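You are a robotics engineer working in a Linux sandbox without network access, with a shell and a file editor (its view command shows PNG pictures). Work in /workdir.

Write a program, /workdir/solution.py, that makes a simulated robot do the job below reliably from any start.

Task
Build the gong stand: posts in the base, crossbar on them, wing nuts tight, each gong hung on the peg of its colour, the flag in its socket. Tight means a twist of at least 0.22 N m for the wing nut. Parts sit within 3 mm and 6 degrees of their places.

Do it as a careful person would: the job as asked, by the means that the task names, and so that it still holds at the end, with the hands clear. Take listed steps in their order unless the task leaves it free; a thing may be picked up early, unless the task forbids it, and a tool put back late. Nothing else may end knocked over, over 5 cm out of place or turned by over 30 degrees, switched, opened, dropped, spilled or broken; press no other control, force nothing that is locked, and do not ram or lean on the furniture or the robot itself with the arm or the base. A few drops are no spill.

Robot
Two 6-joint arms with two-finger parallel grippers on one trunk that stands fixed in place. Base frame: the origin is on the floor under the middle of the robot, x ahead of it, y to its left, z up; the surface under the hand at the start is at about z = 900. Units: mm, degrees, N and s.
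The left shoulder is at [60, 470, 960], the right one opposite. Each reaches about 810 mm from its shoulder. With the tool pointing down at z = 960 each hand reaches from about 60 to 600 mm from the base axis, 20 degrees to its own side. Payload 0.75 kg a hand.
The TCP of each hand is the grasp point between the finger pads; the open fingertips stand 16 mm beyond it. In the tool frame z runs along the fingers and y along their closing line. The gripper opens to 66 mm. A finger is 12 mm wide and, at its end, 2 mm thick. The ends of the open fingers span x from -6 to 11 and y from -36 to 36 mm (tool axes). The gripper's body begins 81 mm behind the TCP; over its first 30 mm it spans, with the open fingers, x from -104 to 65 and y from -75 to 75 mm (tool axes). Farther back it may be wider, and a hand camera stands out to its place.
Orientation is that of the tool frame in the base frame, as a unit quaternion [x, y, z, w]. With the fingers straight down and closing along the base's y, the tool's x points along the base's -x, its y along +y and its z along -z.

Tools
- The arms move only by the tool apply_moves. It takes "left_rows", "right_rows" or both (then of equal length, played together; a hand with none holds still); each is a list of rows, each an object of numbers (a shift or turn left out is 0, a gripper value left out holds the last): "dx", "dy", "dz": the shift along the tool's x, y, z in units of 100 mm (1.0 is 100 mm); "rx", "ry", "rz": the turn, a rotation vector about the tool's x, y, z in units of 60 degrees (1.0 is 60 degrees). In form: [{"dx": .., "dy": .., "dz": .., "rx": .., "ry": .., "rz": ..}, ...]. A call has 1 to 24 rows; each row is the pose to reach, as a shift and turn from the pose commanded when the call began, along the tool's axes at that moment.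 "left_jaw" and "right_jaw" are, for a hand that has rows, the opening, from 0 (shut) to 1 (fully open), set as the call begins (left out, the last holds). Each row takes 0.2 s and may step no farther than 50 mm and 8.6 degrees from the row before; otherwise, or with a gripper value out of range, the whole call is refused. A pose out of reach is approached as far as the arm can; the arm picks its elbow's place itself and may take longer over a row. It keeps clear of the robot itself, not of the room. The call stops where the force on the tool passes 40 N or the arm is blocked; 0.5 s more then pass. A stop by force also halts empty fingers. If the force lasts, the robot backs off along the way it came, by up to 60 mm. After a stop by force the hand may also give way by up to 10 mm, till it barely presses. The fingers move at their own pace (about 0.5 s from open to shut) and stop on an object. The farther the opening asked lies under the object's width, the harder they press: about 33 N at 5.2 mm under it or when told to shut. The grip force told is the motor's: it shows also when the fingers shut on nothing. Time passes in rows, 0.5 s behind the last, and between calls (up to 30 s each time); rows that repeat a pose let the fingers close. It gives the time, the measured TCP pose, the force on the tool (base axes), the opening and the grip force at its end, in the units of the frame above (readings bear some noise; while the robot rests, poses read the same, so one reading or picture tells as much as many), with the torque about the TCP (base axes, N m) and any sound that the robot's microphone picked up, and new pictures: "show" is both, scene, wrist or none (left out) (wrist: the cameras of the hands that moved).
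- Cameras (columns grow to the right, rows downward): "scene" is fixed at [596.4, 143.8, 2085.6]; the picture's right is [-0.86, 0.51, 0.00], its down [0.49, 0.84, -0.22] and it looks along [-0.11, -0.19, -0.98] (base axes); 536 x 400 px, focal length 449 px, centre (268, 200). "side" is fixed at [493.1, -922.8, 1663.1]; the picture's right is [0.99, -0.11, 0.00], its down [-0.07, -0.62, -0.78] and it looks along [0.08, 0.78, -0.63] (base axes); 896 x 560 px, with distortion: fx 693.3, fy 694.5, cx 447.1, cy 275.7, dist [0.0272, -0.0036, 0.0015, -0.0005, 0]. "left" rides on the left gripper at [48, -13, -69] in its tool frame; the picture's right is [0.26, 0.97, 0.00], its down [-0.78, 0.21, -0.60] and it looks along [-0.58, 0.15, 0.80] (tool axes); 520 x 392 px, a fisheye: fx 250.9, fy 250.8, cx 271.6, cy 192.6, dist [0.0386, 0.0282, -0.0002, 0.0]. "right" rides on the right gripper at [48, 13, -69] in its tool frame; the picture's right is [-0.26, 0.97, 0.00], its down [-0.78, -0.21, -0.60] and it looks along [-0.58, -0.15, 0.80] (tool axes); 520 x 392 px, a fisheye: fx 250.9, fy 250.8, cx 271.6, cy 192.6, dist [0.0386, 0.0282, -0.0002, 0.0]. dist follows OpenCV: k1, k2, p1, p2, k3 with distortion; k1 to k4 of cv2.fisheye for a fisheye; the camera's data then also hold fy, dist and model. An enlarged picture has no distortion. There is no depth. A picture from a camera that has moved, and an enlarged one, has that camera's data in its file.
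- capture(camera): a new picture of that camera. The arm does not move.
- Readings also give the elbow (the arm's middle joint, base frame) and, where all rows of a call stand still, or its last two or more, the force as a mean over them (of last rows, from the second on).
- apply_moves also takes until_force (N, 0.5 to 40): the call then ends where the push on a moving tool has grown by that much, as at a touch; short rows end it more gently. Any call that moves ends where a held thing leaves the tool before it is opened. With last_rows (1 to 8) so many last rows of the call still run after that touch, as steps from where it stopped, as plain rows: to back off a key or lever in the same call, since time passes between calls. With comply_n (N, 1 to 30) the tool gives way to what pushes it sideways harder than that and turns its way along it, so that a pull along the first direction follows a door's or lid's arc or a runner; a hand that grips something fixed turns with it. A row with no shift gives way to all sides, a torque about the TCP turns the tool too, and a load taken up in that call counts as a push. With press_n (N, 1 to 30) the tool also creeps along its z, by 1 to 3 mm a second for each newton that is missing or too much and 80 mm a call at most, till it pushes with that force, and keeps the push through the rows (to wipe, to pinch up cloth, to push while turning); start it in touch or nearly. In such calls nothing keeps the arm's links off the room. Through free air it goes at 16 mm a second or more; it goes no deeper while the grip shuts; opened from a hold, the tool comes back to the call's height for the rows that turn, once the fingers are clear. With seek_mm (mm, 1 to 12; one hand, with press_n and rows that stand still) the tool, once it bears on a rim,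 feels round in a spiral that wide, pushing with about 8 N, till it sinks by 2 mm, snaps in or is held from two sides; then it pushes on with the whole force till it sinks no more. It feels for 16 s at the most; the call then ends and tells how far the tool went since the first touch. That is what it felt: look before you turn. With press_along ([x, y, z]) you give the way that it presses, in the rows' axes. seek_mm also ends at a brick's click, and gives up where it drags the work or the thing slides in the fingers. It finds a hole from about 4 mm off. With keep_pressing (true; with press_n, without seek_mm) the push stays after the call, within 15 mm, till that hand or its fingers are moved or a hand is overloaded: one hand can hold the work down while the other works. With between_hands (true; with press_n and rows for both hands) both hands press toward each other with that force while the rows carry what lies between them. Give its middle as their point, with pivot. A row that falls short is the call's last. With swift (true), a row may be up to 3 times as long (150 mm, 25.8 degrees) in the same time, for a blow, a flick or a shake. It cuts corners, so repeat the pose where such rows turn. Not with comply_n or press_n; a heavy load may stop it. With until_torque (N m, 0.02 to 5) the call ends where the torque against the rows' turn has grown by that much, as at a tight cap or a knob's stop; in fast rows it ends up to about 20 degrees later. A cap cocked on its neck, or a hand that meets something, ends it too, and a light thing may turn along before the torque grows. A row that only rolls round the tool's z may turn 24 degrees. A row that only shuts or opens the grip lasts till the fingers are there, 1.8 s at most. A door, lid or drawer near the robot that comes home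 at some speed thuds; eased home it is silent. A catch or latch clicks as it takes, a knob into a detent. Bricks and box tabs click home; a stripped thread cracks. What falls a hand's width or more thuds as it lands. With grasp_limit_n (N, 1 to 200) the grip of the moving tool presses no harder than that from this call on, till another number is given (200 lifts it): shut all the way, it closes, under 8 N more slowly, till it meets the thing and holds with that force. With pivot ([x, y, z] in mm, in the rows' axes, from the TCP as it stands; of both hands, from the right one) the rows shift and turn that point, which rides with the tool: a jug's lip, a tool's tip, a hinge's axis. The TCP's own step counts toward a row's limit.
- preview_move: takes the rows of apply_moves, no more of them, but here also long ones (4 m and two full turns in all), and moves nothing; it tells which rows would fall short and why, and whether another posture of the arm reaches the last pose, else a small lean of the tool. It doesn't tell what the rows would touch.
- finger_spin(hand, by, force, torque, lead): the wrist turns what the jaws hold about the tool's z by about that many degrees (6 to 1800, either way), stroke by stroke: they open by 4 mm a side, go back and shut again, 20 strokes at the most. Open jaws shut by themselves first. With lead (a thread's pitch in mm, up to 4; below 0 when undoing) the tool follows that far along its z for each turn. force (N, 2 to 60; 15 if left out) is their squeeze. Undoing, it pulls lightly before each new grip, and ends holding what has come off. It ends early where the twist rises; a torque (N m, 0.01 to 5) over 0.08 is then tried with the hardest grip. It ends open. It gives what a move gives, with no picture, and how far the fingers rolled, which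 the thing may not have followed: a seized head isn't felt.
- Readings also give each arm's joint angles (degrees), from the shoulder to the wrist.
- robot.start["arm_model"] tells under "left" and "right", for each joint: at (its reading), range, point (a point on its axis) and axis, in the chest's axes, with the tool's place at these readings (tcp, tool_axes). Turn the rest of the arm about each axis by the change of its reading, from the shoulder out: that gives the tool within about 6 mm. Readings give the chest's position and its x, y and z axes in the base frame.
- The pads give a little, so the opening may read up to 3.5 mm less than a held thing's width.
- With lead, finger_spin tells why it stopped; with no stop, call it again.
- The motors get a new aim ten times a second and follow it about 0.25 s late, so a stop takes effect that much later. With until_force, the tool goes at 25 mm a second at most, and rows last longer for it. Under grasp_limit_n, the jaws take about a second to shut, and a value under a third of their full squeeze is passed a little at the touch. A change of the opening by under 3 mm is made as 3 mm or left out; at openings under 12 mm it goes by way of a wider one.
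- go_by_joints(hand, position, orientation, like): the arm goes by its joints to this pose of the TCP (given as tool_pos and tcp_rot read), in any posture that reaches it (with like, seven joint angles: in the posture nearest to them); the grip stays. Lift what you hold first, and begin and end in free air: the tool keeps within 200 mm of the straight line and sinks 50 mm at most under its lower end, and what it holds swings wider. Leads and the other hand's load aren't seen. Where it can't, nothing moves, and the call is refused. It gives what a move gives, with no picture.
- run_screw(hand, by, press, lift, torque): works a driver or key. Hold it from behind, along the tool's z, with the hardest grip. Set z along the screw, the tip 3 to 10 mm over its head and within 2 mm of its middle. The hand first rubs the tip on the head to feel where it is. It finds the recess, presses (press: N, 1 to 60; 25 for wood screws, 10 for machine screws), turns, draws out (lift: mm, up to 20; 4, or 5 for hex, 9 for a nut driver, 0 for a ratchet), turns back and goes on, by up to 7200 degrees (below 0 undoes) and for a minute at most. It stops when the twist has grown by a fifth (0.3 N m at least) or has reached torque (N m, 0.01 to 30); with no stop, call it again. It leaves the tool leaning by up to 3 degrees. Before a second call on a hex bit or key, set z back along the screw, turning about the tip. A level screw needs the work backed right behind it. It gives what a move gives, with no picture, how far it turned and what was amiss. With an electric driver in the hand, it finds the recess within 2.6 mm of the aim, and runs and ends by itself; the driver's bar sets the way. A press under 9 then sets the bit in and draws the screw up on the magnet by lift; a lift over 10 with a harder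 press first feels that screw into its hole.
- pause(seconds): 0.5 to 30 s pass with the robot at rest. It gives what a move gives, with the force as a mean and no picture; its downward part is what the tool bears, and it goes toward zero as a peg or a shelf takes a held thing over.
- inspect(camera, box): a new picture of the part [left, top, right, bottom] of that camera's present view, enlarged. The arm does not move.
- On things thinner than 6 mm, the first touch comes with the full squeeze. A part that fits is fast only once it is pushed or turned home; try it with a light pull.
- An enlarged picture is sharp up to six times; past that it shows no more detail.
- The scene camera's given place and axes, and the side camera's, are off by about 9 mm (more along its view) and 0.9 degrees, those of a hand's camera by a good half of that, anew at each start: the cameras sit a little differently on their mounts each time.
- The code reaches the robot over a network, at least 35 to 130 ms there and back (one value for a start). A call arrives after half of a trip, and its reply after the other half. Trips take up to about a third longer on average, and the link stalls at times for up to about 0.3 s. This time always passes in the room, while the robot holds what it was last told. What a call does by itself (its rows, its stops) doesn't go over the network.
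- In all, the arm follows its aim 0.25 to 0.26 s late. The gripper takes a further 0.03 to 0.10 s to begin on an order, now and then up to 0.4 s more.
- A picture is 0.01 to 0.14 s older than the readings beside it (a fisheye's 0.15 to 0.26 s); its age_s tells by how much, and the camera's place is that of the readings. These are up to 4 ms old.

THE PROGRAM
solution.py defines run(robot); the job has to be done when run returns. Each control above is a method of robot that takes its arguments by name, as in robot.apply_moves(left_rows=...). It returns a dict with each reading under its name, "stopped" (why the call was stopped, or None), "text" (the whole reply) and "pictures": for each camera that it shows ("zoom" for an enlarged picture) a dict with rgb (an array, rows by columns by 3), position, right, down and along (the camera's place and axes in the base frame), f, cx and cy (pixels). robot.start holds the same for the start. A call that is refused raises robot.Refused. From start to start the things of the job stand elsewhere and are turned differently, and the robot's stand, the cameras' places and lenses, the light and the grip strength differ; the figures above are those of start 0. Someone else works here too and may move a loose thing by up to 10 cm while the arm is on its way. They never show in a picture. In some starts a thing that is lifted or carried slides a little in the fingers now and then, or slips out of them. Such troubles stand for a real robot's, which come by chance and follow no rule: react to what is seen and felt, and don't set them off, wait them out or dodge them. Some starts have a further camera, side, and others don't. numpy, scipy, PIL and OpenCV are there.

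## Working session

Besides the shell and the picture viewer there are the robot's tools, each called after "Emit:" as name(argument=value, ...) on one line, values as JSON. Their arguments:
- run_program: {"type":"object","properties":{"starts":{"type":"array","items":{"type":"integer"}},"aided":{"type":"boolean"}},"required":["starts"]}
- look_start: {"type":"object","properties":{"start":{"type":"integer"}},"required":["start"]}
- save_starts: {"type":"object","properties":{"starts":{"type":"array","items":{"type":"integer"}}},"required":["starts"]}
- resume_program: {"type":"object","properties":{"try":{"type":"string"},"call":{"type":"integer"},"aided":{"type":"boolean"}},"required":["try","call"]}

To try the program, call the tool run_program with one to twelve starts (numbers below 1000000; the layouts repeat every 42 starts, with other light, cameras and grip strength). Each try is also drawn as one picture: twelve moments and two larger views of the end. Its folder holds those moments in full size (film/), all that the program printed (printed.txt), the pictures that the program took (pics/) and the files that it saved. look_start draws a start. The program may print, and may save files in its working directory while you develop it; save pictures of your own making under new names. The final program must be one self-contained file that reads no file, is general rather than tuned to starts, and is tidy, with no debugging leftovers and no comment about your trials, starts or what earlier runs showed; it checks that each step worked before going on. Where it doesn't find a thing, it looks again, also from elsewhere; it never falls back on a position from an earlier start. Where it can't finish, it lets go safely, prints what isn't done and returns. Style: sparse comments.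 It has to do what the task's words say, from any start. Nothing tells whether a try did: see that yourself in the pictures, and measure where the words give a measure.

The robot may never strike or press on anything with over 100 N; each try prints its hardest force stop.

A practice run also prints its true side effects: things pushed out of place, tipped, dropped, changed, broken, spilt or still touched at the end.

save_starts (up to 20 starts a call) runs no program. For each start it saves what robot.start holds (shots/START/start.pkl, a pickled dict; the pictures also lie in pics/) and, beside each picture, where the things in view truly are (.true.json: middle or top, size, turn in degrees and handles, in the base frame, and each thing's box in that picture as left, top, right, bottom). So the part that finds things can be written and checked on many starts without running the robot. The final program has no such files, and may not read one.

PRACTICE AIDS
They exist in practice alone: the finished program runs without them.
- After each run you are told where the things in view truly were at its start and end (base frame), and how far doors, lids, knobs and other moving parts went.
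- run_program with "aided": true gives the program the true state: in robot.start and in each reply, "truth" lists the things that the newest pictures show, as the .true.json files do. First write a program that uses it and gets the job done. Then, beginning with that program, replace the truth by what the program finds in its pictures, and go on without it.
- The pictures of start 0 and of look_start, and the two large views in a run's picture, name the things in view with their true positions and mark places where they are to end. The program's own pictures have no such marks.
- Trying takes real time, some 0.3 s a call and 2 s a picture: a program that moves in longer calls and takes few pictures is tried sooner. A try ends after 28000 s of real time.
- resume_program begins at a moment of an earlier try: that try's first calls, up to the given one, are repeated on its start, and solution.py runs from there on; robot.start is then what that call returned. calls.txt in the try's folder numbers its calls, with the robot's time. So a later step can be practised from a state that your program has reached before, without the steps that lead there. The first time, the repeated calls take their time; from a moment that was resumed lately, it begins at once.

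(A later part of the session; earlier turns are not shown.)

```bash
cd /workdir; cat src/s00_geom.py src/s10_shape.py src/s15_parts.py src/s20_view.py
```

```text
"""Builds the gong stand with two soft arms, guided by edge models fitted to the pictures."""
import itertools

import cv2
import numpy as np
from scipy.spatial import ConvexHull
from scipy.spatial.transform import Rotation

X, Y, Z = np.eye(3)
RNG = np.random.default_rng(0)


class Trouble(Exception):
    pass


# ---------------------------------------------------------------- geometry

def unit(v):
    v = np.asarray(v, float)
    return v / np.maximum(np.linalg.norm(v, axis=-1, keepdims=True), 1e-9)


def norm(v):
    return float(np.linalg.norm(v))


def rot(axis, degrees=1.0):
    return cv2.Rodrigues(np.radians(degrees) * np.asarray(axis, float))[0]


def rotvec(R):
    return Rotation.from_matrix(R).as_rotvec(degrees=True)


def pose(p=(0, 0, 0), R=None):
    T = np.eye(4)
    T[:3, 3] = p
    if R is not None:
        T[:3, :3] = R
    return T


def flat_pose(x, y, z, yaw):
    return pose((x, y, z), rot(Z, yaw))


def inv(T):
    return pose(-T[:3, :3].T @ T[:3, 3], T[:3, :3].T)


def at(T, points):
    return np.asarray(points, float) @ T[:3, :3].T + T[:3, 3]


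def shifted(T, shift):
    return pose(T[:3, 3] + shift, T[:3, :3])


def twist(d, pivot):
    """The rigid move that shifts the pivot by d[:3] and turns about it by d[3:] degrees."""
    R = rot(d[3:])
    return pose(pivot + d[:3] - R @ pivot, R)


def untwist(T, pivot):
    return np.r_[at(T, pivot) - pivot, rotvec(T[:3, :3])]


def between(A, B, share):
    return twist(share * untwist(B @ inv(A), A[:3, 3]), A[:3, 3]) @ A


def yaw_of(v):
    return float(np.degrees(np.arctan2(v[1], v[0])))


def angle(a, b):
    return float(np.degrees(np.arccos(np.clip(unit(a) @ unit(b), -1, 1))))


def frame(z, y):
    z = unit(z)
    x = unit(np.cross(y, z))
    return np.c_[x, np.cross(z, x), z]


def skew(v):
    return np.array([[0, -v[2], v[1]], [v[2], 0, -v[0]], [-v[1], v[0], 0]])


def box_points(x, y, z):
    return np.array(list(itertools.product(x, y, z)), float)


def half_spaces(points):
    return np.unique(ConvexHull(points).equations.round(4), axis=0)


# ---------------------------------------------------------------- shapes

class Shape:
    """Edge samples (point, tangent, two face normals, length, shade), round flanks and convex solids.

    Shade -1 marks the outline of a dark part, +1 the rim of a dark hole.
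    """

    def __init__(self):
        self.edges, self.flanks, self.solids, self.corners = np.zeros((0, 14)), [], [], []

    def edge(self, a, b, n1, n2, shade=0, trim=0.0):
        length = norm(b - a) - 2 * trim
        count = max(2, round(length / (2 if length < 40 else 4)))
        way = unit(b - a)
        rows = [np.r_[a + way * (trim + (i + .5) * length / count), way, n1, n2, length / count, shade]
                for i in range(count)]
        self.edges = np.vstack([self.edges, rows])

    def solid(self, points):
        self.solids.append(half_spaces(points))
        self.corners.append(np.asarray(points, float))

    def prism(self, outline, z0, z1, T=np.eye(4), shade=0, trim=.5, skip=(), sharp=True, solid=True):
        R, n = T[:3, :3], len(outline)
        low, top = (at(T, [(x, y, z) for x, y in outline]) for z in (z0, z1))
        out = [unit(np.cross(low[(i + 1) % n] - low[i], R @ Z)) for i in range(n)]
        for i in range(n):
            if i in skip:
                continue
            self.edge(top[i], top[(i + 1) % n], out[i], R @ Z, shade, trim)
            self.edge(low[i], low[(i + 1) % n], out[i], -R @ Z, shade, trim)
            if sharp and (i - 1) % n not in skip and out[i] @ out[i - 1] < .8:
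                self.edge(low[i], top[i], out[i], out[i - 1], shade)
        if solid:
            self.solid(np.r_[low, top])

    def block(self, sx, sy, z0, z1, x=0.0, **how):
        outline = [(x - sx / 2, -sy / 2), (x + sx / 2, -sy / 2), (x + sx / 2, sy / 2), (x - sx / 2, sy / 2)]
        self.prism(outline, z0, z1, **how)

    def square_hole(self, side, centre):
        for k in range(4):
            out, way = rot(Z, 90 * k) @ X, rot(Z, 90 * k) @ Y
            self.edge(centre + (out - way) * side / 2, centre + (out + way) * side / 2, Z, Z, 1, .5)

    def ring(self, radius, z, T, slopes, shade=0):
        """A circle round T's z axis; slopes are the two faces' normals as (radial, axial)."""
        count = int(np.clip(radius * 4, 12, 28))
        for k in range(count):
            R = T[:3, :3] @ rot(Z, 360 * k / count)
            n1, n2 = (R @ unit((r, 0, a)) for r, a in slopes)
            row = np.r_[T[:3, 3] + R @ (radius, 0, z), R @ Y, n1, n2, 2 * np.pi * radius / count, shade]
            self.edges = np.vstack([self.edges, row])

    def round_hole(self, radius, z, T=np.eye(4), facing=1, shade=1):
        self.ring(radius, z, T, [(0, facing)] * 2, shade)

    def lathe(self, profile, T=np.eye(4), foot=True, top=True):
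        slopes = [(0, -1)] + [(b[1] - a[1], a[0] - b[0]) for a, b in zip(profile, profile[1:])] + [(0, 1)]
        for i, (r, z) in enumerate(profile):
            if (i or foot) and (i < len(profile) - 1 or top):
                self.ring(r, z, T, slopes[i:i + 2])
        for a, b in zip(profile, profile[1:]):
            if b[1] - a[1] > 1.5:
                self.flanks.append((T, a, b))
        turn = np.arange(10) * np.pi / 5
        self.solid(at(T, [(r * np.cos(t), r * np.sin(t), z) for r, z in profile for t in turn]))

    def seen_from(self, eye):
        """Rows of point, tangent, length and the sign of the step in brightness to the tangent's side."""
        e = self.edges
        look = unit(eye - e[:, :3])
        f1, f2 = (e[:, 6:9] * look).sum(1), (e[:, 9:12] * look).sum(1)
        side = np.sign((np.cross(e[:, 3:6], look) * (e[:, 6:9] + e[:, 9:12])).sum(1))
        sign = np.where(e[:, 13] > 0, 1, np.where((e[:, 13] < 0) & (f1 * f2 < 0), side, 0))
        rows = [np.c_[e[:, :6], e[:, 12], sign][np.maximum(f1, f2) > .1]]
        for T, (r0, z0), (r1, z1) in self.flanks:
            local = at(inv(T), eye)
            lean = (r0 + (r1 - r0) * (local[2] - z0) / (z1 - z0)) / max(norm(local[:2]), 1e-6)
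            if abs(lean) < .95:
                count = max(2, round((z1 - z0) / 2))
                for way in (-1, 1):
                    t = np.arctan2(local[1], local[0]) + way * np.arccos(lean)
                    a, b = at(T, [(r * np.cos(t), r * np.sin(t), z) for r, z in ((r0, z0), (r1, z1))])
                    points = a + (np.arange(count)[:, None] + .5) / count * (b - a)
                    rows.append(np.c_[points, np.tile(np.r_[unit(b - a), norm(b - a) / count, 0], (count, 1))])
        return np.vstack(rows)

    def hides(self, eye, points, grow=-.35):
        hidden = np.zeros(len(points), bool)
        for planes in self.solids:
            start = planes[:, :3] @ eye + planes[:, 3] - grow
            rate = (points - eye) @ planes[:, :3].T
            cut = -start / np.where(np.abs(rate) < 1e-9, 1e-9, rate)
            enter = np.where(rate < 0, cut, 0).max(1)
            hidden |= enter < np.minimum(np.where(rate >= 0, cut, 1).min(1), 1)
        return hidden


# ---------------------------------------------------------------- the parts

COLOURS = ("white", "yellow", "orange", "red", "green", "blue")
GONG_WIDTH = dict(zip(COLOURS, (42, 38, 34, 30, 27, 24)))
PEG_X = dict(zip(COLOURS, (-102, -55, -12, 28, 66, 103)))
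SPAN = 135
UPRIGHT = pose(R=rot(X, 90))


def base_shape():
    s = Shape()
    s.block(299.4, 79.6, 0, 7.4, shade=-1, trim=4, sharp=False)
    for x in (-SPAN, SPAN):
        s.block(27.4, 27.4, 7.4, 33.8, x, trim=2)
        s.square_hole(16.7, np.array([x, 0, 34]))
    return s


def bar_shape():
    s = Shape()
    s.block(299.6, 17.8, 0, 13.7, shade=-1, trim=2)
    for x in (-SPAN, SPAN):
        s.round_hole(3.6, 14, pose((x, 0, 0)))
        s.round_hole(3.6, 0, pose((x, 0, 0)), -1)
    s.lathe([(7.9, 14), (7.9, 27.3)])
    s.round_hole(4.4, 27.3)
    for x in PEG_X.values():
        T = pose((x, -9, 7), rot(X, 90))
        s.lathe([(6.5, 0), (6.5, 11)], T)
        s.lathe([(2.5, 11), (2.5, 20.5)], T, foot=False, top=False)
        s.lathe([(4, 21), (1.5, 26)], T)
    return s


def post_shape():
    s = Shape()
    s.block(16, 16, 0, 112)
    s.lathe([(3, 112), (3, 137), (2, 138)])
    return s


def gong_shape(colour):
    s, w = Shape(), GONG_WIDTH[colour] / 2
    top = 2 * w + 33
    s.prism([(-w, 0), (w, 0), (w, 2 * w), (9.9, 2 * w), (9.9, top), (-9.9, top), (-9.9, 2 * w), (-w, 2 * w)],
            -2, 2, UPRIGHT, trim=1.5, sharp=False, solid=False)
    s.solid(box_points((-w, w), (-2, 2), (0, 2 * w)))
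    s.solid(box_points((-10, 10), (-2, 2), (0, top)))
    for face in (-1, 1):
        s.round_hole(5.75, 2 * face, pose((0, 0, top - 17), rot(X, 90)), face, 0)
    return s


def holder_shape(sx, sy, sz):
    s = Shape()
    s.block(sx, sy, 0, sz, trim=6, sharp=False)
    return s


def finger_shape(side):
    s, flip = Shape(), np.array([1, side, 1])
    s.edge(flip * (9.4, 0, 16), flip * (-.3, 0, 16), -side * Y, Z, -1, .7)
    s.edge(flip * (-.3, 0, 16), flip * (-22.9, 6.1, -48), -side * Y, -X, -1, 1)
    s.edge(flip * (9.4, 2.6, 16), flip * (17.8, 19.85, -25), flip * (1, -.5, 0), flip * (0, 1, .5), -1, 1)
    s.solid(flip * [(9.4, 0, 16), (-.3, 0, 16), (9.4, 2.6, 16), (-.3, 2.6, 16), (21, 26, -40), (21, 5, -40),
                    (-27, 7, -60), (-27, 33, -60)])
    s.solid(flip * [(21, 5, -37), (21, 28, -37), (31, 5, -43), (31, 30, -43), (35, 6, -58), (35, 33, -58),
                    (-27, 7, -60), (-27, 33, -60), (-27, 7, -81), (-27, 33, -81), (35, 7, -81), (35, 33, -81)])
    return s


FINGERS = {side: finger_shape(side) for side in (-1, 1)}


def fingers_at(T, width):
    return [(shape, T @ pose((0, side * width / 2, 0))) for side, shape in FINGERS.items()]


# ---------------------------------------------------------------- pictures and fitting

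class View:
    """A picture, the pose of its camera and the fingers that stand in it."""

    def __init__(self, picture, T=None, screens=()):
        self.rgb = np.ascontiguousarray(picture["rgb"], np.uint8)
        self.height, self.width = self.rgb.shape[:2]
        self.focal = np.array([picture["f"], picture.get("fy", picture["f"])])
        self.centre = np.array([picture["cx"], picture["cy"]]) - .5
        self.dist = picture["dist"] if picture.get("model") == "fisheye" else None
        axes = np.c_[picture["right"], picture["down"], picture["along"]]
        self.told = pose(picture["position"], Rotation.from_matrix(axes).as_matrix())
        self.T = self.told if T is None else T
        self.screens = list(screens)
        self.image = cv2.GaussianBlur(self.rgb.astype(np.float32), (0, 0), .7)
        self.maps = {}

    def pixels(self, points):
        p = at(inv(self.T), points)
        if self.dist is None:
            return p[..., :2] / np.maximum(p[..., 2:], 1e-3) * self.focal + self.centre
        r = np.maximum(np.linalg.norm(p[..., :2], axis=-1, keepdims=True), 1e-9)
        t = np.arctan2(r, p[..., 2:])
        bent = t * (1 + sum(k * t ** (2 * i + 2) for i, k in enumerate(self.dist)))
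        return p[..., :2] / r * bent * self.focal + self.centre

    def inside(self, uv, margin=3):
        ok = (uv >= margin).all(-1) & (uv < (self.width - 1 - margin, self.height - 1 - margin)).all(-1)
        return ok if self.dist is None else ok & (np.linalg.norm((uv - self.centre) / self.focal, axis=-1) < 1.08)

    def sample(self, uv, image=None):
        grid = uv.reshape(len(uv), -1, 2).astype(np.float32)
        image = self.image if image is None else image
        out = cv2.remap(image, grid[..., 0], grid[..., 1], cv2.INTER_LINEAR, borderMode=cv2.BORDER_REPLICATE)
        return out.reshape(*uv.shape[:-1], -1)

    def edge_maps(self, slack):
        """Edge strength by direction (16 signed, then 8 unsigned), spread over slack pixels."""
        if 0 not in self.maps:
            gx, gy = (cv2.Sobel(self.image, cv2.CV_32F, *d, scale=1 / 8) for d in ((1, 0), (0, 1)))
            level = cv2.blur(self.image.mean(2), (5, 5)) + 40
            whole = np.sqrt((gx ** 2 + gy ** 2).mean(2)) + 1e-3
            power = (whole / level) ** 2
            power = power / (power + .03 ** 2)
            signed, plain = [], []
            for k in range(8):
                along = gx * np.cos(k * np.pi / 8) + gy * np.sin(k * np.pi / 8)
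                plain.append(power * ((along ** 2).mean(2) / whole ** 2) ** 4)
                signed.append(along.mean(2) > 0)
            self.maps[0] = np.array([m * s for m, s in zip(plain, signed)]
                                    + [m * ~s for m, s in zip(plain, signed)] + plain, np.float32)
        if slack not in self.maps:
            disc = cv2.getStructuringElement(cv2.MORPH_ELLIPSE, (slack // 2 * 2 + 1,) * 2)
            self.maps[slack] = np.array([cv2.GaussianBlur(cv2.dilate(m, disc), (0, 0), slack * .6)
                                         for m in self.maps[0]])
        return self.maps[slack]


class Outline:
    """The visible edge samples of placed shapes in a view, and how they shift with a twist about the pivot."""

    def __init__(self, view, placed, others, pivot):
        eye, rows = view.T[:3, 3], []
        for shape, T in placed:
            r = shape.seen_from(at(inv(T), eye))
            rows.append(np.c_[at(T, r[:, :3]), r[:, 3:6] @ T[:3, :3].T, r[:, 6:]])
        self.keep = np.zeros(sum(map(len, rows)), bool)
        rows = np.vstack(rows)
        index = np.flatnonzero(view.inside(view.pixels(rows[:, :3])) & ((rows[:, :3] - eye) @ view.T[:3, 2] > 10))
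        for shapes, grow in ((placed, -.35), (others, .3), (view.screens, 1.0)):
            for shape, T in shapes:
                index = index[~shape.hides(at(inv(T), eye), at(inv(T), rows[index, :3]), grow)]
        self.keep[index] = True
        rows = rows[index]
        self.view, self.points, self.sign = view, rows[:, :3], rows[:, 7]
        self.uv = view.pixels(self.points)
        slide = np.stack([view.pixels(self.points + .05 * a) - self.uv for a in (X, Y, Z)], -1) / .05
        tangent = np.einsum("nij,nj->ni", slide, rows[:, 3:6])
        self.normal = unit(tangent)[:, ::-1] * (-1, 1)
        self.weight = np.minimum(np.linalg.norm(tangent, axis=1) * rows[:, 6] / 4, 1)
        arm = np.radians(self.points - pivot)
        self.jac = np.concatenate([slide, np.cross(arm[:, None], slide)], 2)

    def scores(self, twists, slack):
        maps = self.view.edge_maps(slack)
        pick = np.arange(0, len(self.uv), len(self.uv) // 350 + 1)
        towards = self.normal[pick] * np.where(self.sign[pick] < 0, -1, 1)[:, None]
        way = np.round(np.arctan2(towards[:, 1], towards[:, 0]) * 8 / np.pi).astype(int) % 16
        way = np.where(self.sign[pick] == 0, 16 + way % 8, way)
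        u, v = ((self.uv[pick, k] + .5).astype(np.float32) + (twists @ self.jac[pick, k].T).astype(np.float32)
                for k in (0, 1))
        u, v = np.clip(u, 0, self.view.width - 1).astype(int), np.clip(v, 0, self.view.height - 1).astype(int)
        return maps[way, v, u] @ self.weight[pick] / self.weight[pick].sum()

    def match(self, reach):
        """Per sample, the offset along its normal to the most likely edge, and that edge's strength."""
        steps = np.arange(-np.ceil(reach) - 2, np.ceil(reach) + 2.1, .5)
        line = self.uv[:, None] + steps[None, :, None] * self.normal[:, None]
        side = self.normal[:, None, ::-1] * (1, -1)
        values = sum(self.view.sample(line + k * side) for k in (-1, 0, 1)) / 3
        rise = values[:, 2:] - values[:, :-2]
        power = np.sqrt((rise ** 2).mean(2))
        contrast = (power / (values[:, 1:-1].mean(2) + 40))[:, 1:-1]
        right = (rise.mean(2) * self.sign[:, None] >= 0)[:, 1:-1]
        before, here, after = power[:, :-2], power[:, 1:-1], power[:, 2:]
        offset = steps[2:-2] + .25 * (before - after) / np.minimum(before - 2 * here + after, -1e-6)
        peak = (here >= before) & (here > after) & right
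        strength = np.where(peak, contrast ** 2 / (contrast ** 2 + .025 ** 2), 0)
        offset = np.where(peak, offset, 0)
        best = (strength * (contrast + .1) * np.exp(-.5 * (offset / (.6 * reach)) ** 2)).argmax(1)
        rows = np.arange(len(best))
        return offset[rows, best], strength[rows, best]


class Fit:
    """Moves placed shapes as one body, within a prior spread, till their edges lie on those in the views."""

    def __init__(self, views, placed, spread, pivot, others=(), search=True, free=0.0):
        self.views, self.placed, self.others, self.pivot = views, placed, others, np.asarray(pivot, float)
        self.cov = spread if np.ndim(spread) == 2 else np.diag(np.square(spread))
        self.prior = np.linalg.inv(self.cov + 1e-8 * np.eye(6))
        starts = self.search() if search else [np.zeros(6)]
        results = [self.refine(d) for d in starts]
        self.merit, self.d, self.quality, self.support, self.info = max(results, key=lambda r: r[0])
        self.move = twist(self.d, self.pivot)

    def outlines(self, d):
        move = twist(d, self.pivot)
        placed = [(shape, move @ T) for shape, T in self.placed]
        lines = [Outline(view, placed, self.others, self.pivot + d[:3]) for view in self.views]
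        return [line for line in lines if len(line.uv) > 5]

    def search(self):
        lines = self.outlines(np.zeros(6))
        if not lines:
            return [np.zeros(6)]
        root = np.linalg.cholesky(self.cov + 1e-8 * np.eye(6))
        shift = np.concatenate([line.jac @ root for line in lines])
        gains, axes = np.linalg.eigh(np.einsum("nij,nik->jk", shift, shift) / len(shift))
        gains = np.sqrt(np.maximum(gains, 1e-9))
        slack = next((s for s in (1, 2, 4) if np.prod(np.maximum(3 * gains / s, 1)) < 4000), 8)
        trials = np.r_[np.zeros((1, 6)), RNG.normal(size=(5000, 6)) * 1.15]
        while True:
            scores = sum(line.scores(trials @ root.T, slack) for line in lines) / len(lines)
            scores -= .003 * (trials ** 2).sum(1)
            order, best = np.argsort(-scores), []
            while len(order) and len(best) < (12 if slack > 1 else 3):
                best.append(trials[order[0]])
                order = order[np.linalg.norm((trials[order] - best[-1]) @ axes * gains, axis=1) > 1.5 * slack]
            if slack == 1:
                return [root @ b for b in best]
            jitter = RNG.normal(size=(len(best), 250, 6)) * np.minimum(.7 * slack / gains, .7)
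            trials = np.r_[best, (np.array(best)[:, None] + jitter @ axes.T).reshape(-1, 6)]
            slack //= 2

    def refine(self, d):
        for reach in (4, 3, 2.5, 2, 2):
            lines = self.outlines(d)
            if not lines:
                return -1.0, d, 0.0, 0.0, np.zeros((6, 6))
            offset, strength = np.concatenate([line.match(reach) for line in lines], 1)
            jac = np.concatenate([np.einsum("ni,nij->nj", line.normal, line.jac) for line in lines])
            weight = np.concatenate([line.weight for line in lines])
            step = np.zeros(6)
            for _ in range(4):
                trust = weight * strength / (1 + ((offset - jac @ step) / (.4 * reach)) ** 2) ** 2
                info = (jac.T * trust) @ jac
                step = np.linalg.solve(info + self.prior, (jac.T * trust) @ offset - self.prior @ d)
            d = untwist(twist(step, self.pivot + d[:3]) @ twist(d, self.pivot), self.pivot)
        support = float((weight * strength) @ np.exp(-.5 * ((offset - jac @ step) / .9) ** 2))
        quality = support / weight.sum()
        return quality - .004 * d @ self.prior @ d, d, quality, support, info
```

View /workdir/start0/pics/000_side.png

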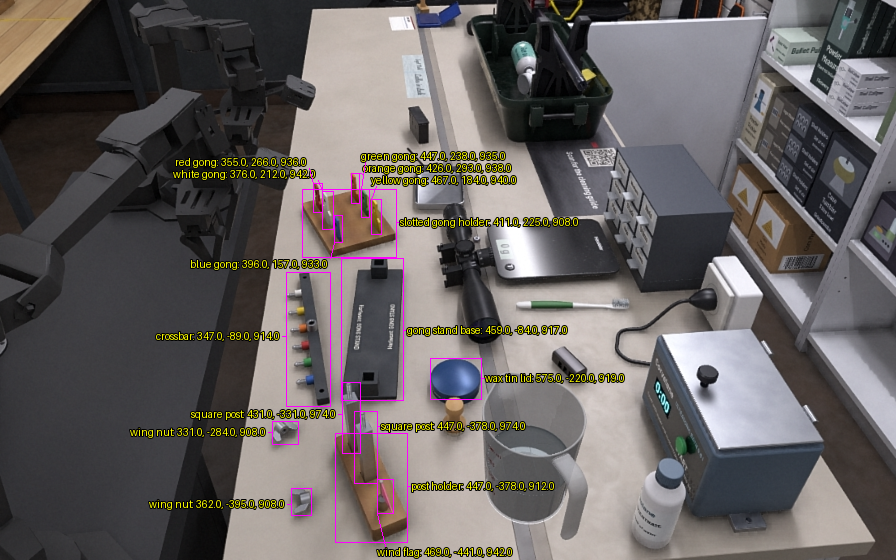

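```bash
cd /workdir; cat dev/lib.py dev/u.py dev/kin.py dev/probe_lib.py dev/p4.py dev/bundle.py dev/a10.py; cat shots/0/pics/*scene*.true.json | head -c 3500; ls shots/0 shots/0/pics
```

```text
import glob as _g, os as _os
for _f in sorted(_g.glob('/workdir/src/s*.py')):
    exec(compile(open(_f).read(),_f,'exec'))
from u import start, truth, loadpic, show, grid, pickle, json, glob
def draw(view,placed,others=(),k=2,col=(0,255,0),im=None,crop=None):
    im=cv2.resize(view.rgb,None,fx=k,fy=k,interpolation=cv2.INTER_CUBIC) if im is None else im
    o=Outline(view,placed,others,np.zeros(3))
    for p,n,s in zip(o.uv,o.normal,o.sign):
        c=(p+.5)*k-.5; t=n[::-1]*(1,-1)*1.5
        cv2.line(im,tuple(int(x*16) for x in c-t),tuple(int(x*16) for x in c+t),col,1,cv2.LINE_AA,4)
        if s and crop=='sign': cv2.line(im,tuple(int(x*16) for x in c),tuple(int(x*16) for x in c+n*s*4),(255,0,0),1,cv2.LINE_AA,4)
    return im
def rays(v,uv):
    d=(np.asarray(uv,float)-v.centre)/v.focal
    if v.dist is None: p=np.concatenate([d,np.ones_like(d[...,:1])],-1)
    else:
        b=np.linalg.norm(d,axis=-1,keepdims=True); t=b.copy()
        for _ in range(12): t=b/(1+sum(k*t**(2*i+2) for i,k in enumerate(v.dist)))
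        p=np.concatenate([d/b*np.sin(t),np.cos(t)],-1)
    return unit(p)@v.T[:3,:3].T
def tool_of(d,h): return pose(d[h+'_tool_pos'],Rotation.from_quat(d[h+'_tcp_rot']).as_matrix())
import numpy as np, pickle, json, glob, cv2
from scipy.spatial.transform import Rotation as Rot
np.set_printoptions(precision=2,suppress=True,linewidth=200)
def start(s): return pickle.load(open(f'/workdir/shots/{s}/start.pkl','rb'))
def truth(s):
    T={}
    for f in sorted(glob.glob(f'/workdir/shots/{s}/pics/*.true.json')):
        for t in json.load(open(f))['things']: T[(t['name'],tuple(t['centre']))]=t
    return list(T.values())
def loadpic(f):
    p=json.load(open(f.replace('.png','.json')))
    for k in('position','right','down','along'): p[k]=np.array(p[k])
    p['rgb']=cv2.imread(f)[:,:,::-1].copy(); return p
def show(name,im): cv2.imwrite('/workdir/pics/'+name,np.ascontiguousarray(im[:,:,::-1]) if im.ndim==3 else im)
def grid(ims,cols):
    h=max(m.shape[0] for m in ims); w=max(m.shape[1] for m in ims)
    W=np.zeros((h*((len(ims)+cols-1)//cols),w*cols,3),np.uint8)
    for i,m in enumerate(ims): W[i//cols*h:i//cols*h+m.shape[0],i%cols*w:i%cols*w+m.shape[1]]=m
    return W
import numpy as np, pickle
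from scipy.spatial.transform import Rotation as Rot
class Kin:
    def __init__(s,start,name):
        m=start['arm_model'][name]; k=[0,1,3,4,5,6]
        s.at=np.array(m['at'])[k]; s.ax=np.array(m['axis'])[k]; s.ax/=np.linalg.norm(s.ax,axis=1)[:,None]
        s.pt=np.array(m['point'])[k]+start['chest position']; s.tcp=np.array(m['tcp'])+start['chest position']
        s.R=Rot.from_matrix(np.array(m['tool_axes']).T).as_matrix(); s.rng=np.array(m['range'])[k]
    def fk(s,q,jac=False):
        R=np.eye(3); t=np.zeros(3); A=[];P=[]
        for a,p,d in zip(s.ax,s.pt,np.asarray(q)-s.at):
            A.append(R@a);P.append(R@p+t)
            M=Rot.from_rotvec(a*d,degrees=True).as_matrix()
            t=t+R@(p-M@p); R=R@M
        p=R@s.tcp+t
        if jac:
            A=np.array(A);P=np.array(P)
            return p,R@s.R,np.r_[np.cross(A,p-P).T*np.pi/180,A.T]
        return p,R@s.R
    def ik(s,p,R,q):
        q=np.array(q,float)
        for i in range(30):
            a,b,J=s.fk(q,True)
            e=np.r_[p-a,Rot.from_matrix(R@b.T).as_rotvec(degrees=True)]
            if np.abs(e).max()<1e-4: break
            d=np.linalg.solve(J,e); q+=d/max(1,np.abs(d).max()/20)
        return q
import numpy as np, pickle, time
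from scipy.spatial.transform import Rotation as Rot
LOG=[]
def Rz(a): return Rot.from_euler('z',a,degrees=True).as_matrix()
def Ry(a): return Rot.from_euler('y',a,degrees=True).as_matrix()
def Rx(a): return Rot.from_euler('x',a,degrees=True).as_matrix()
DOWN=np.diag([-1.,1,-1])
class H:
    def __init__(s,robot,name):
        s.r=robot; s.n=name; s.last=robot.start
        s.cp=np.array(s.last[name+'_tool_pos']); s.cR=Rot.from_quat(s.last[name+'_tcp_rot']).as_matrix()
    def rec(s,r,tag,**k):
        s.last=r
        d={a:b for a,b in r.items() if a not in('pictures','text')}
        d.update(tag=tag,hand=s.n,cp=s.cp.copy(),cR=s.cR.copy(),**k); LOG.append(d)
        if r.get('stopped'): print(tag,'STOP',r['stopped'])
    def joint(s,p,R,tag='j'):
        r=s.r.go_by_joints(hand=s.n,position=[float(x) for x in p],orientation=[float(x) for x in Rot.from_matrix(R).as_quat()])
        s.cp=np.array(p,float); s.cR=R.copy(); s.rec(r,tag); return r
    def go(s,p,R=None,tag='m',step=30,ang=7,hold=0,jaw=None,**k):
        R=s.cR if R is None else R
        p=np.array(p,float)
        while True:
            d=s.cR.T@(p-s.cp); w=Rot.from_matrix(s.cR.T@R).as_rotvec(degrees=True)
            n=max(1,int(np.ceil(max(np.linalg.norm(d)/step,np.linalg.norm(w)/ang))))
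            m=min(n,24-hold)
            rows=[dict(zip(('dx','dy','dz','rx','ry','rz'),map(float,np.r_[d/100,w/60]*min(i+1,m)/n))) for i in range(m+hold)]
            kw={s.n+'_rows':rows}
            if jaw is not None: kw[s.n+'_jaw']=jaw
            r=s.r.apply_moves(**kw,**k)
            s.cp=s.cp+s.cR@d*m/n; s.cR=s.cR@Rot.from_rotvec(w*m/n,degrees=True).as_matrix()
            s.rec(r,tag)
            if m==n or r.get('stopped'): return r
    def pic(s,box=None,cam=None):
        cam=cam or s.n
        if box is None: p=s.r.capture(camera=cam)['pictures'][cam]
        else: p=s.r.inspect(camera=cam,box=[float(b) for b in box])['pictures']['zoom']
        LOG[-1].setdefault('pics',[]).append((cam,box,p)); return p
def save(name='log.pkl'): pickle.dump(LOG,open(name,'wb'))
CAM={'left':(np.array([48,-13,-69.]),np.array([-.58,.15,.8])),'right':(np.array([48,13,-69.]),np.array([-.58,-.15,.8]))}
BODY=np.array([[x,y,z] for x in(-104,65) for y in(-75,75) for z in(-81,-130)]+[[0,y,16] for y in(-36,36)]+[[60,0,-55]])
def joints(h): return np.array(h.last[h.n+'_joint angles'])[[0,1,3,4,5,6]]
def okq(K,q): return (q>K.rng[:,0]+8).all() and (q<K.rng[:,1]-8).all() and q[2]>30 and q[4]>18
def clear(p,R):
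    P=BODY@R.T+p
    return (P[:,2]>np.where((P[:,1]<-200)|(P[:,0]>600),1100,np.where(P[:,1]>60,1020,985))).all()
def jmove(h,K,q1,tag):
    q0=K.ik(h.cp,h.cR,joints(h))
    n=int(np.ceil(np.abs(q1-q0).sum()/6))+1
    path=[K.fk(q0+(q1-q0)*(i+1)/n) for i in range(n)]
    if not all(clear(*x) for x in path[n//4:]) or not all(clear(x[0]+[0,0,15],x[1]) for x in path): return False
    prev=(h.cp,h.cR)
    for x in path:
        if np.linalg.norm(x[0]-prev[0])>49: return False
        prev=x
    for i in range(0,n,24):
        rows=[dict(zip(('dx','dy','dz','rx','ry','rz'),map(float,np.r_[h.cR.T@(p-h.cp)/100,Rot.from_matrix(h.cR.T@R).as_rotvec(degrees=True)/60]))) for p,R in path[i:i+24]]
        r=h.r.apply_moves(**{h.n+'_rows':rows}); h.cp,h.cR=path[i:i+24][-1]; h.rec(r,tag,q0=q0,q1=q1)
    return True
def run(robot):
    T={t['name']:t for t in robot.start['truth']}
    L=H(robot,'left'); R=H(robot,'right'); rng=np.random.default_rng(1)
    L.joint([300,600,1130],DOWN); R.joint([300,-600,1130],DOWN)
    for cam in('scene','side'):
        p=robot.start['pictures'][cam]
        for n in('gong stand base','crossbar','slotted gong holder','post holder'):
            d=np.array(T[n]['centre'])-p['position']; z=d@p['along']; u=d@p['right']/z*p['f']+p['cx']; v=d@p['down']/z*p['f']+p['cy']; s=p['f']/z*(170 if 'holder' not in n else 125)
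            Hh,Ww=p["rgb"].shape[:2]; R.pic([max(0,u-s),max(0,v-s),min(Ww,u+s),min(Hh,v+s)],cam)
    for h in(R,L):
        K=Kin(robot.start,h.n); sg=1 if h.n=='left' else -1
        for j in(1,.6,.3,0,1):
            h.go(h.cp,jaw=j,hold=3,tag='jaw'); h.pic(); h.pic([170,90,400,260])
        h.joint([330,sg*250,1130],DOWN)
        k=0
        while k<36:
            tgt=np.array(T['gong stand base']['centre'])+[rng.uniform(-100,20),sg*rng.uniform(0,250),0]
            Rt=Rz(-sg*rng.uniform(-10,100))@Ry(-rng.uniform(-10,65))@Rz(rng.choice([0,0,180,90,-90])+rng.uniform(-30,30))@DOWN
            c,a=CAM[h.n]; v=Rt@(a+[0,0,1]); v/=np.linalg.norm(v)
            p=tgt-v*rng.uniform(170,330)-Rt@c
            if v[2]>-.4 or not clear(p,Rt): continue
            q=K.ik(p,Rt,joints(h))
            if np.linalg.norm(K.fk(q)[0]-p)>.1 or not okq(K,q): continue
            if not jmove(h,K,q,'cal'): continue
            h.rec(robot.pause(seconds=.5),'calp'); h.pic(); k+=1
            if k%3==0:
                h.pic([200,60,380,240])
            if k%3==1:
                dq=rng.choice([-1,1],6)*3.
                if jmove(h,K,q+dq,'cal') and jmove(h,K,q,'cal'):
                    h.rec(robot.pause(seconds=.5),'calb'); h.pic()
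        h.joint([330,sg*250,1130],DOWN); h.joint([300,sg*600,1130],DOWN)
    save()
from lib import *
def pts(view,placed):
    eye=view.T[:3,3]
    return np.vstack([at(T,s.seen_from(at(inv(T),eye))[:,:3]) for s,T in placed])
def bundle(views,build,x,sig,vsig,pivots,reaches=(5,4,3,2.5,2,2),verbose=True,T0=None,sel=None):
    """views[i].T refined (prior vsig about T0); build(x)-> list of placed lists per view"""
    T0=T0 or [v.T.copy() for v in views]; x=np.array(x,float); x0=x.copy(); sig=np.array(sig,float); n=len(x)
    for reach in reaches:
        B=build(x); Bs=[build(x+1e-3*np.eye(n)[k]) for k in range(n)]
        data=[]
        for i,v in enumerate(views):
            o=Outline(v,B[i],(),pivots[i])
            if len(o.uv)<10: data.append(None); continue
            off,st=o.match(reach); Jx=np.zeros((len(off),n))
            for k in range(n):
                P=pts(v,Bs[k][i])
                if len(P)==len(o.keep):
                    c=((v.pixels(P[o.keep])-o.uv)*o.normal).sum(1)/1e-3
                    if np.abs(c).max()<3e3: Jx[:,k]=c
            Jv=np.einsum('ni,nij->nj',o.normal,o.jac)
            data.append([off,st*o.weight,Jx,Jv,np.zeros(6),untwist(T0[i]@inv(v.T),pivots[i]),o])
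        dx=np.zeros(n)
        for it in range(4):
            H=np.diag(1/sig**2); g=-(x-x0)/sig**2; keep=[]
            for d in data:
                if d is None: continue
                off,w,Jx,Jv,dv,cur,o=d; r=off-Jx@dx-Jv@dv; t=w/(1+(r/(.4*reach))**2)**2
                Pv=np.diag(1/np.square(vsig)); A=np.linalg.inv((Jv.T*t)@Jv+Pv); Bm=(Jx.T*t)@Jv; gv=(Jv.T*t)@off-Pv@cur
                H+=(Jx.T*t)@Jx-Bm@A@Bm.T; g=g+(Jx.T*t)@off-Bm@A@gv; keep.append((d,A,Bm,gv))
            dx=np.linalg.solve(H,g)
            for d,A,Bm,gv in keep: d[4]=A@(gv-Bm.T@dx)
        x+=dx; q=[]
        for i,d in enumerate(data):
            if d is None: q.append(0); continue
            views[i].T=inv(twist(d[4],pivots[i]))@views[i].T
            r=d[0]-d[2]@dx-d[3]@d[4]; q.append((d[1]*np.exp(-.5*(r/.9)**2)).sum()/d[6].weight.sum())
        if verbose: print('reach',reach,'q',round(np.mean(q),3))
    return x,np.sqrt(np.diag(np.linalg.inv(H))),np.array(q)
from bundle import *
out,M=pickle.load(open('cal0.pkl','rb')); _,poses=pickle.load(open('dims0.pkl','rb'))
sh=[base_shape(),bar_shape(),holder_shape(180,130,16),holder_shape(150,45,24)]+[gong_shape(c) for c in COLOURS]+[post_shape()]*2
placed=list(zip(sh,poses))
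for o in out:
    v=View(o['p'],o['T'])
    if o['cam'] in M: v.screens=fingers_at(v.T@inv(M[o['cam']]),66)
    for it in range(2):
        f=Fit([v],placed,[2,2,2,.5,.5,.5] if it==0 else [5,5,5,1,1,1],v.T[:3,3],search=it==0); v.T=inv(f.move)@v.T
    o['T']=v.T; o['q']=f.quality; o['info']=f.info
pickle.dump((out,M,poses),open('cal1.pkl','wb'))
prev=None
for o in out:
    h=o['cam']
    if h not in M: print(h,untwist(o['T']@inv(View(o['p']).told),o['T'][:3,3]),round(o['q'],2)); continue
    if o['box'] is not None: print('   zoom-vs-full',untwist(o['T']@inv(prev['T']),o['T'][:3,3]),round(o['q'],2)) if h=='right' else 0; continue
    Tr=tool_of(o['d'],h); Tt=o['T']@inv(M[h]); prev=o
    if h=='right': print(h,o['d']['tag'],np.array(o['d'][h+'_joint angles'])[[0,1,3,4,5,6]].round(0),untwist(Tt@inv(Tr),Tr[:3,3]),round(o['q'],2))
{"time_s": 0.0, "things": [{"name": "gong stand base", "centre": [459.0, -84.0, 917.0], "size": [300.0, 80.0, 34.0], "yaw": -94.0, "tilt": 0, "foot_top_z": [900.0, 934.0], "box": [235, 146, 309, 255]}, {"name": "square post", "centre": [431.0, -331.0, 974.0], "size": [16.0, 16.0, 138.0], "yaw": -71.0, "tilt": 0, "foot_top_z": [905.0, 1043.0], "box": [228, 99, 239, 122]}, {"name": "square post", "centre": [447.0, -378.0, 974.0], "size": [16.0, 16.0, 138.0], "yaw": -71.0, "tilt": 0, "foot_top_z": [905.0, 1043.0], "box": [213, 87, 225, 111]}, {"name": "white gong", "centre": [376.0, 212.0, 942.0], "size": [42.0, 4.0, 75.0], "yaw": -69.0, "tilt": 0, "foot_top_z": [905.0, 980.0], "box": [350, 272, 366, 284]}, {"name": "yellow gong", "centre": [467.0, 184.0, 940.0], "size": [38.0, 4.0, 71.0], "yaw": -69.0, "tilt": 0, "foot_top_z": [905.0, 976.0], "box": [315, 282, 329, 292]}, {"name": "orange gong", "centre": [426.0, 293.0, 938.0], "size": [34.0, 4.0, 67.0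], "yaw": -69.0, "tilt": 0, "foot_top_z": [905.0, 972.0], "box": [352, 311, 366, 322]}, {"name": "red gong", "centre": [355.0, 266.0, 936.0], "size": [30.0, 4.0, 63.0], "yaw": -69.0, "tilt": 0, "foot_top_z": [905.0, 968.0], "box": [370, 288, 384, 297]}, {"name": "green gong", "centre": [447.0, 238.0, 935.0], "size": [27.0, 4.0, 60.0], "yaw": -69.0, "tilt": 0, "foot_top_z": [905.0, 965.0], "box": [335, 298, 346, 306]}, {"name": "blue gong", "centre": [396.0, 157.0, 933.0], "size": [24.0, 4.0, 57.0], "yaw": -69.0, "tilt": 0, "foot_top_z": [905.0, 962.0], "box": [335, 260, 345, 268]}, {"name": "crossbar", "centre": [347.0, -89.0, 914.0], "size": [300.0, 44.0, 28.0], "yaw": -81.0, "tilt": 0, "foot_top_z": [900.0, 928.0], "box": [265, 137, 341, 224]}, {"name": "wind flag", "centre": [469.0, -441.0, 942.0], "size": [42.0, 12.0, 75.0], "yaw": -71.0, "tilt": 2, "foot_top_z": [904.0, 980.0], "box": [196, 82, 210, 99]}, {"name": "wing nut", "centre": [362.0, -395.0, 908.0], "size": [36.0, 17.0, 23.0], "yaw": -79.0, "tilt": 90, "foot_top_z": [900.0, 917.0], "box": [240, 84, 252, 95]}, {"name": "wing nut", "centre": [331.0, -284.0, 908.0], "size": [36.0, 17.0, 23.0], "yaw": 41.0, "tilt": 90, "foot_top_z": [900.0, 917.0], "box": [269, 110, 279, 122]}, {"name": "slotted gong holder", "centre": [411.0, 225.0, 908.0], "size": [180.0, 130.0, 16.0], "yaw": -69.0, "tilt": 0, "foot_top_z": [900.0, 916.0], "box": [306, 249, 391, 333]}, {"name": "post holder", "centre": [447.0, -378.0, 912.0], "size": [150.0, 45.0, 24.0], "yaw": -71.0, "tilt": 0, "foot_top_z": [900.0, 924.0], "box": [197, 86, 247, 132]}, {"name": "wax tin lid", "centre": [575.0, -220.0, 919.0], "size": [74.0, 74.0, 8.0], "yaw": -90.0, "tilt": 0, "foot_top_z": [915.0, 923.0], "box": [195, 164, 223, 190]}]}shots/0:
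pics
start.pkl

shots/0/pics:
000_left.json
000_left.png
000_left.true.json
000_right.json
000_right.png
000_right.true.json
000_scene.json
000_scene.png
000_scene.true.json
000_side.json
000_side.png
000_side.true.json
```

View /workdir/start0/pics/000_scene.png

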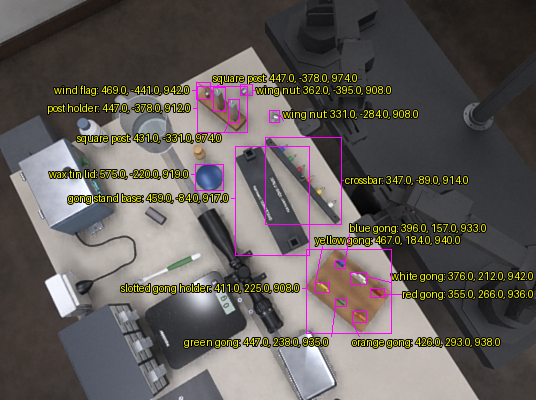

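```bash
cd /workdir; python3 dev/mont.py pics/m.png 2 1100 runs/003_start0/pics/001_zoom.png runs/003_start0/pics/002_zoom.png runs/003_start0/pics/004_zoom.png runs/003_start0/pics/003_zoom.png; cat dev/mont.py
```

```text
import sys
from PIL import Image, ImageDraw
# usage: mont.py out cols width files...
out, cols, w = sys.argv[1], int(sys.argv[2]), int(sys.argv[3])
ims=[Image.open(f).convert('RGB') for f in sys.argv[4:]]
ims=[m.resize((w,int(m.height*w/m.width)),Image.LANCZOS) for m in ims]
h=max(m.height for m in ims)
rows=(len(ims)+cols-1)//cols
W=Image.new('RGB',(w*cols,h*rows))
for i,m in enumerate(ims):
    d=ImageDraw.Draw(m); d.text((2,2),sys.argv[4+i].split('/')[-1],fill=(255,255,0))
    W.paste(m,((i%cols)*w,(i//cols)*h))
W.save(out)
```

```bash
cd /workdir; python3 dev/mont.py pics/m.png 2 600 runs/003_start0/pics/001_zoom.png runs/003_start0/pics/002_zoom.png runs/003_start0/pics/004_zoom.png runs/003_start0/pics/003_zoom.png
```

```text
(no output)
```

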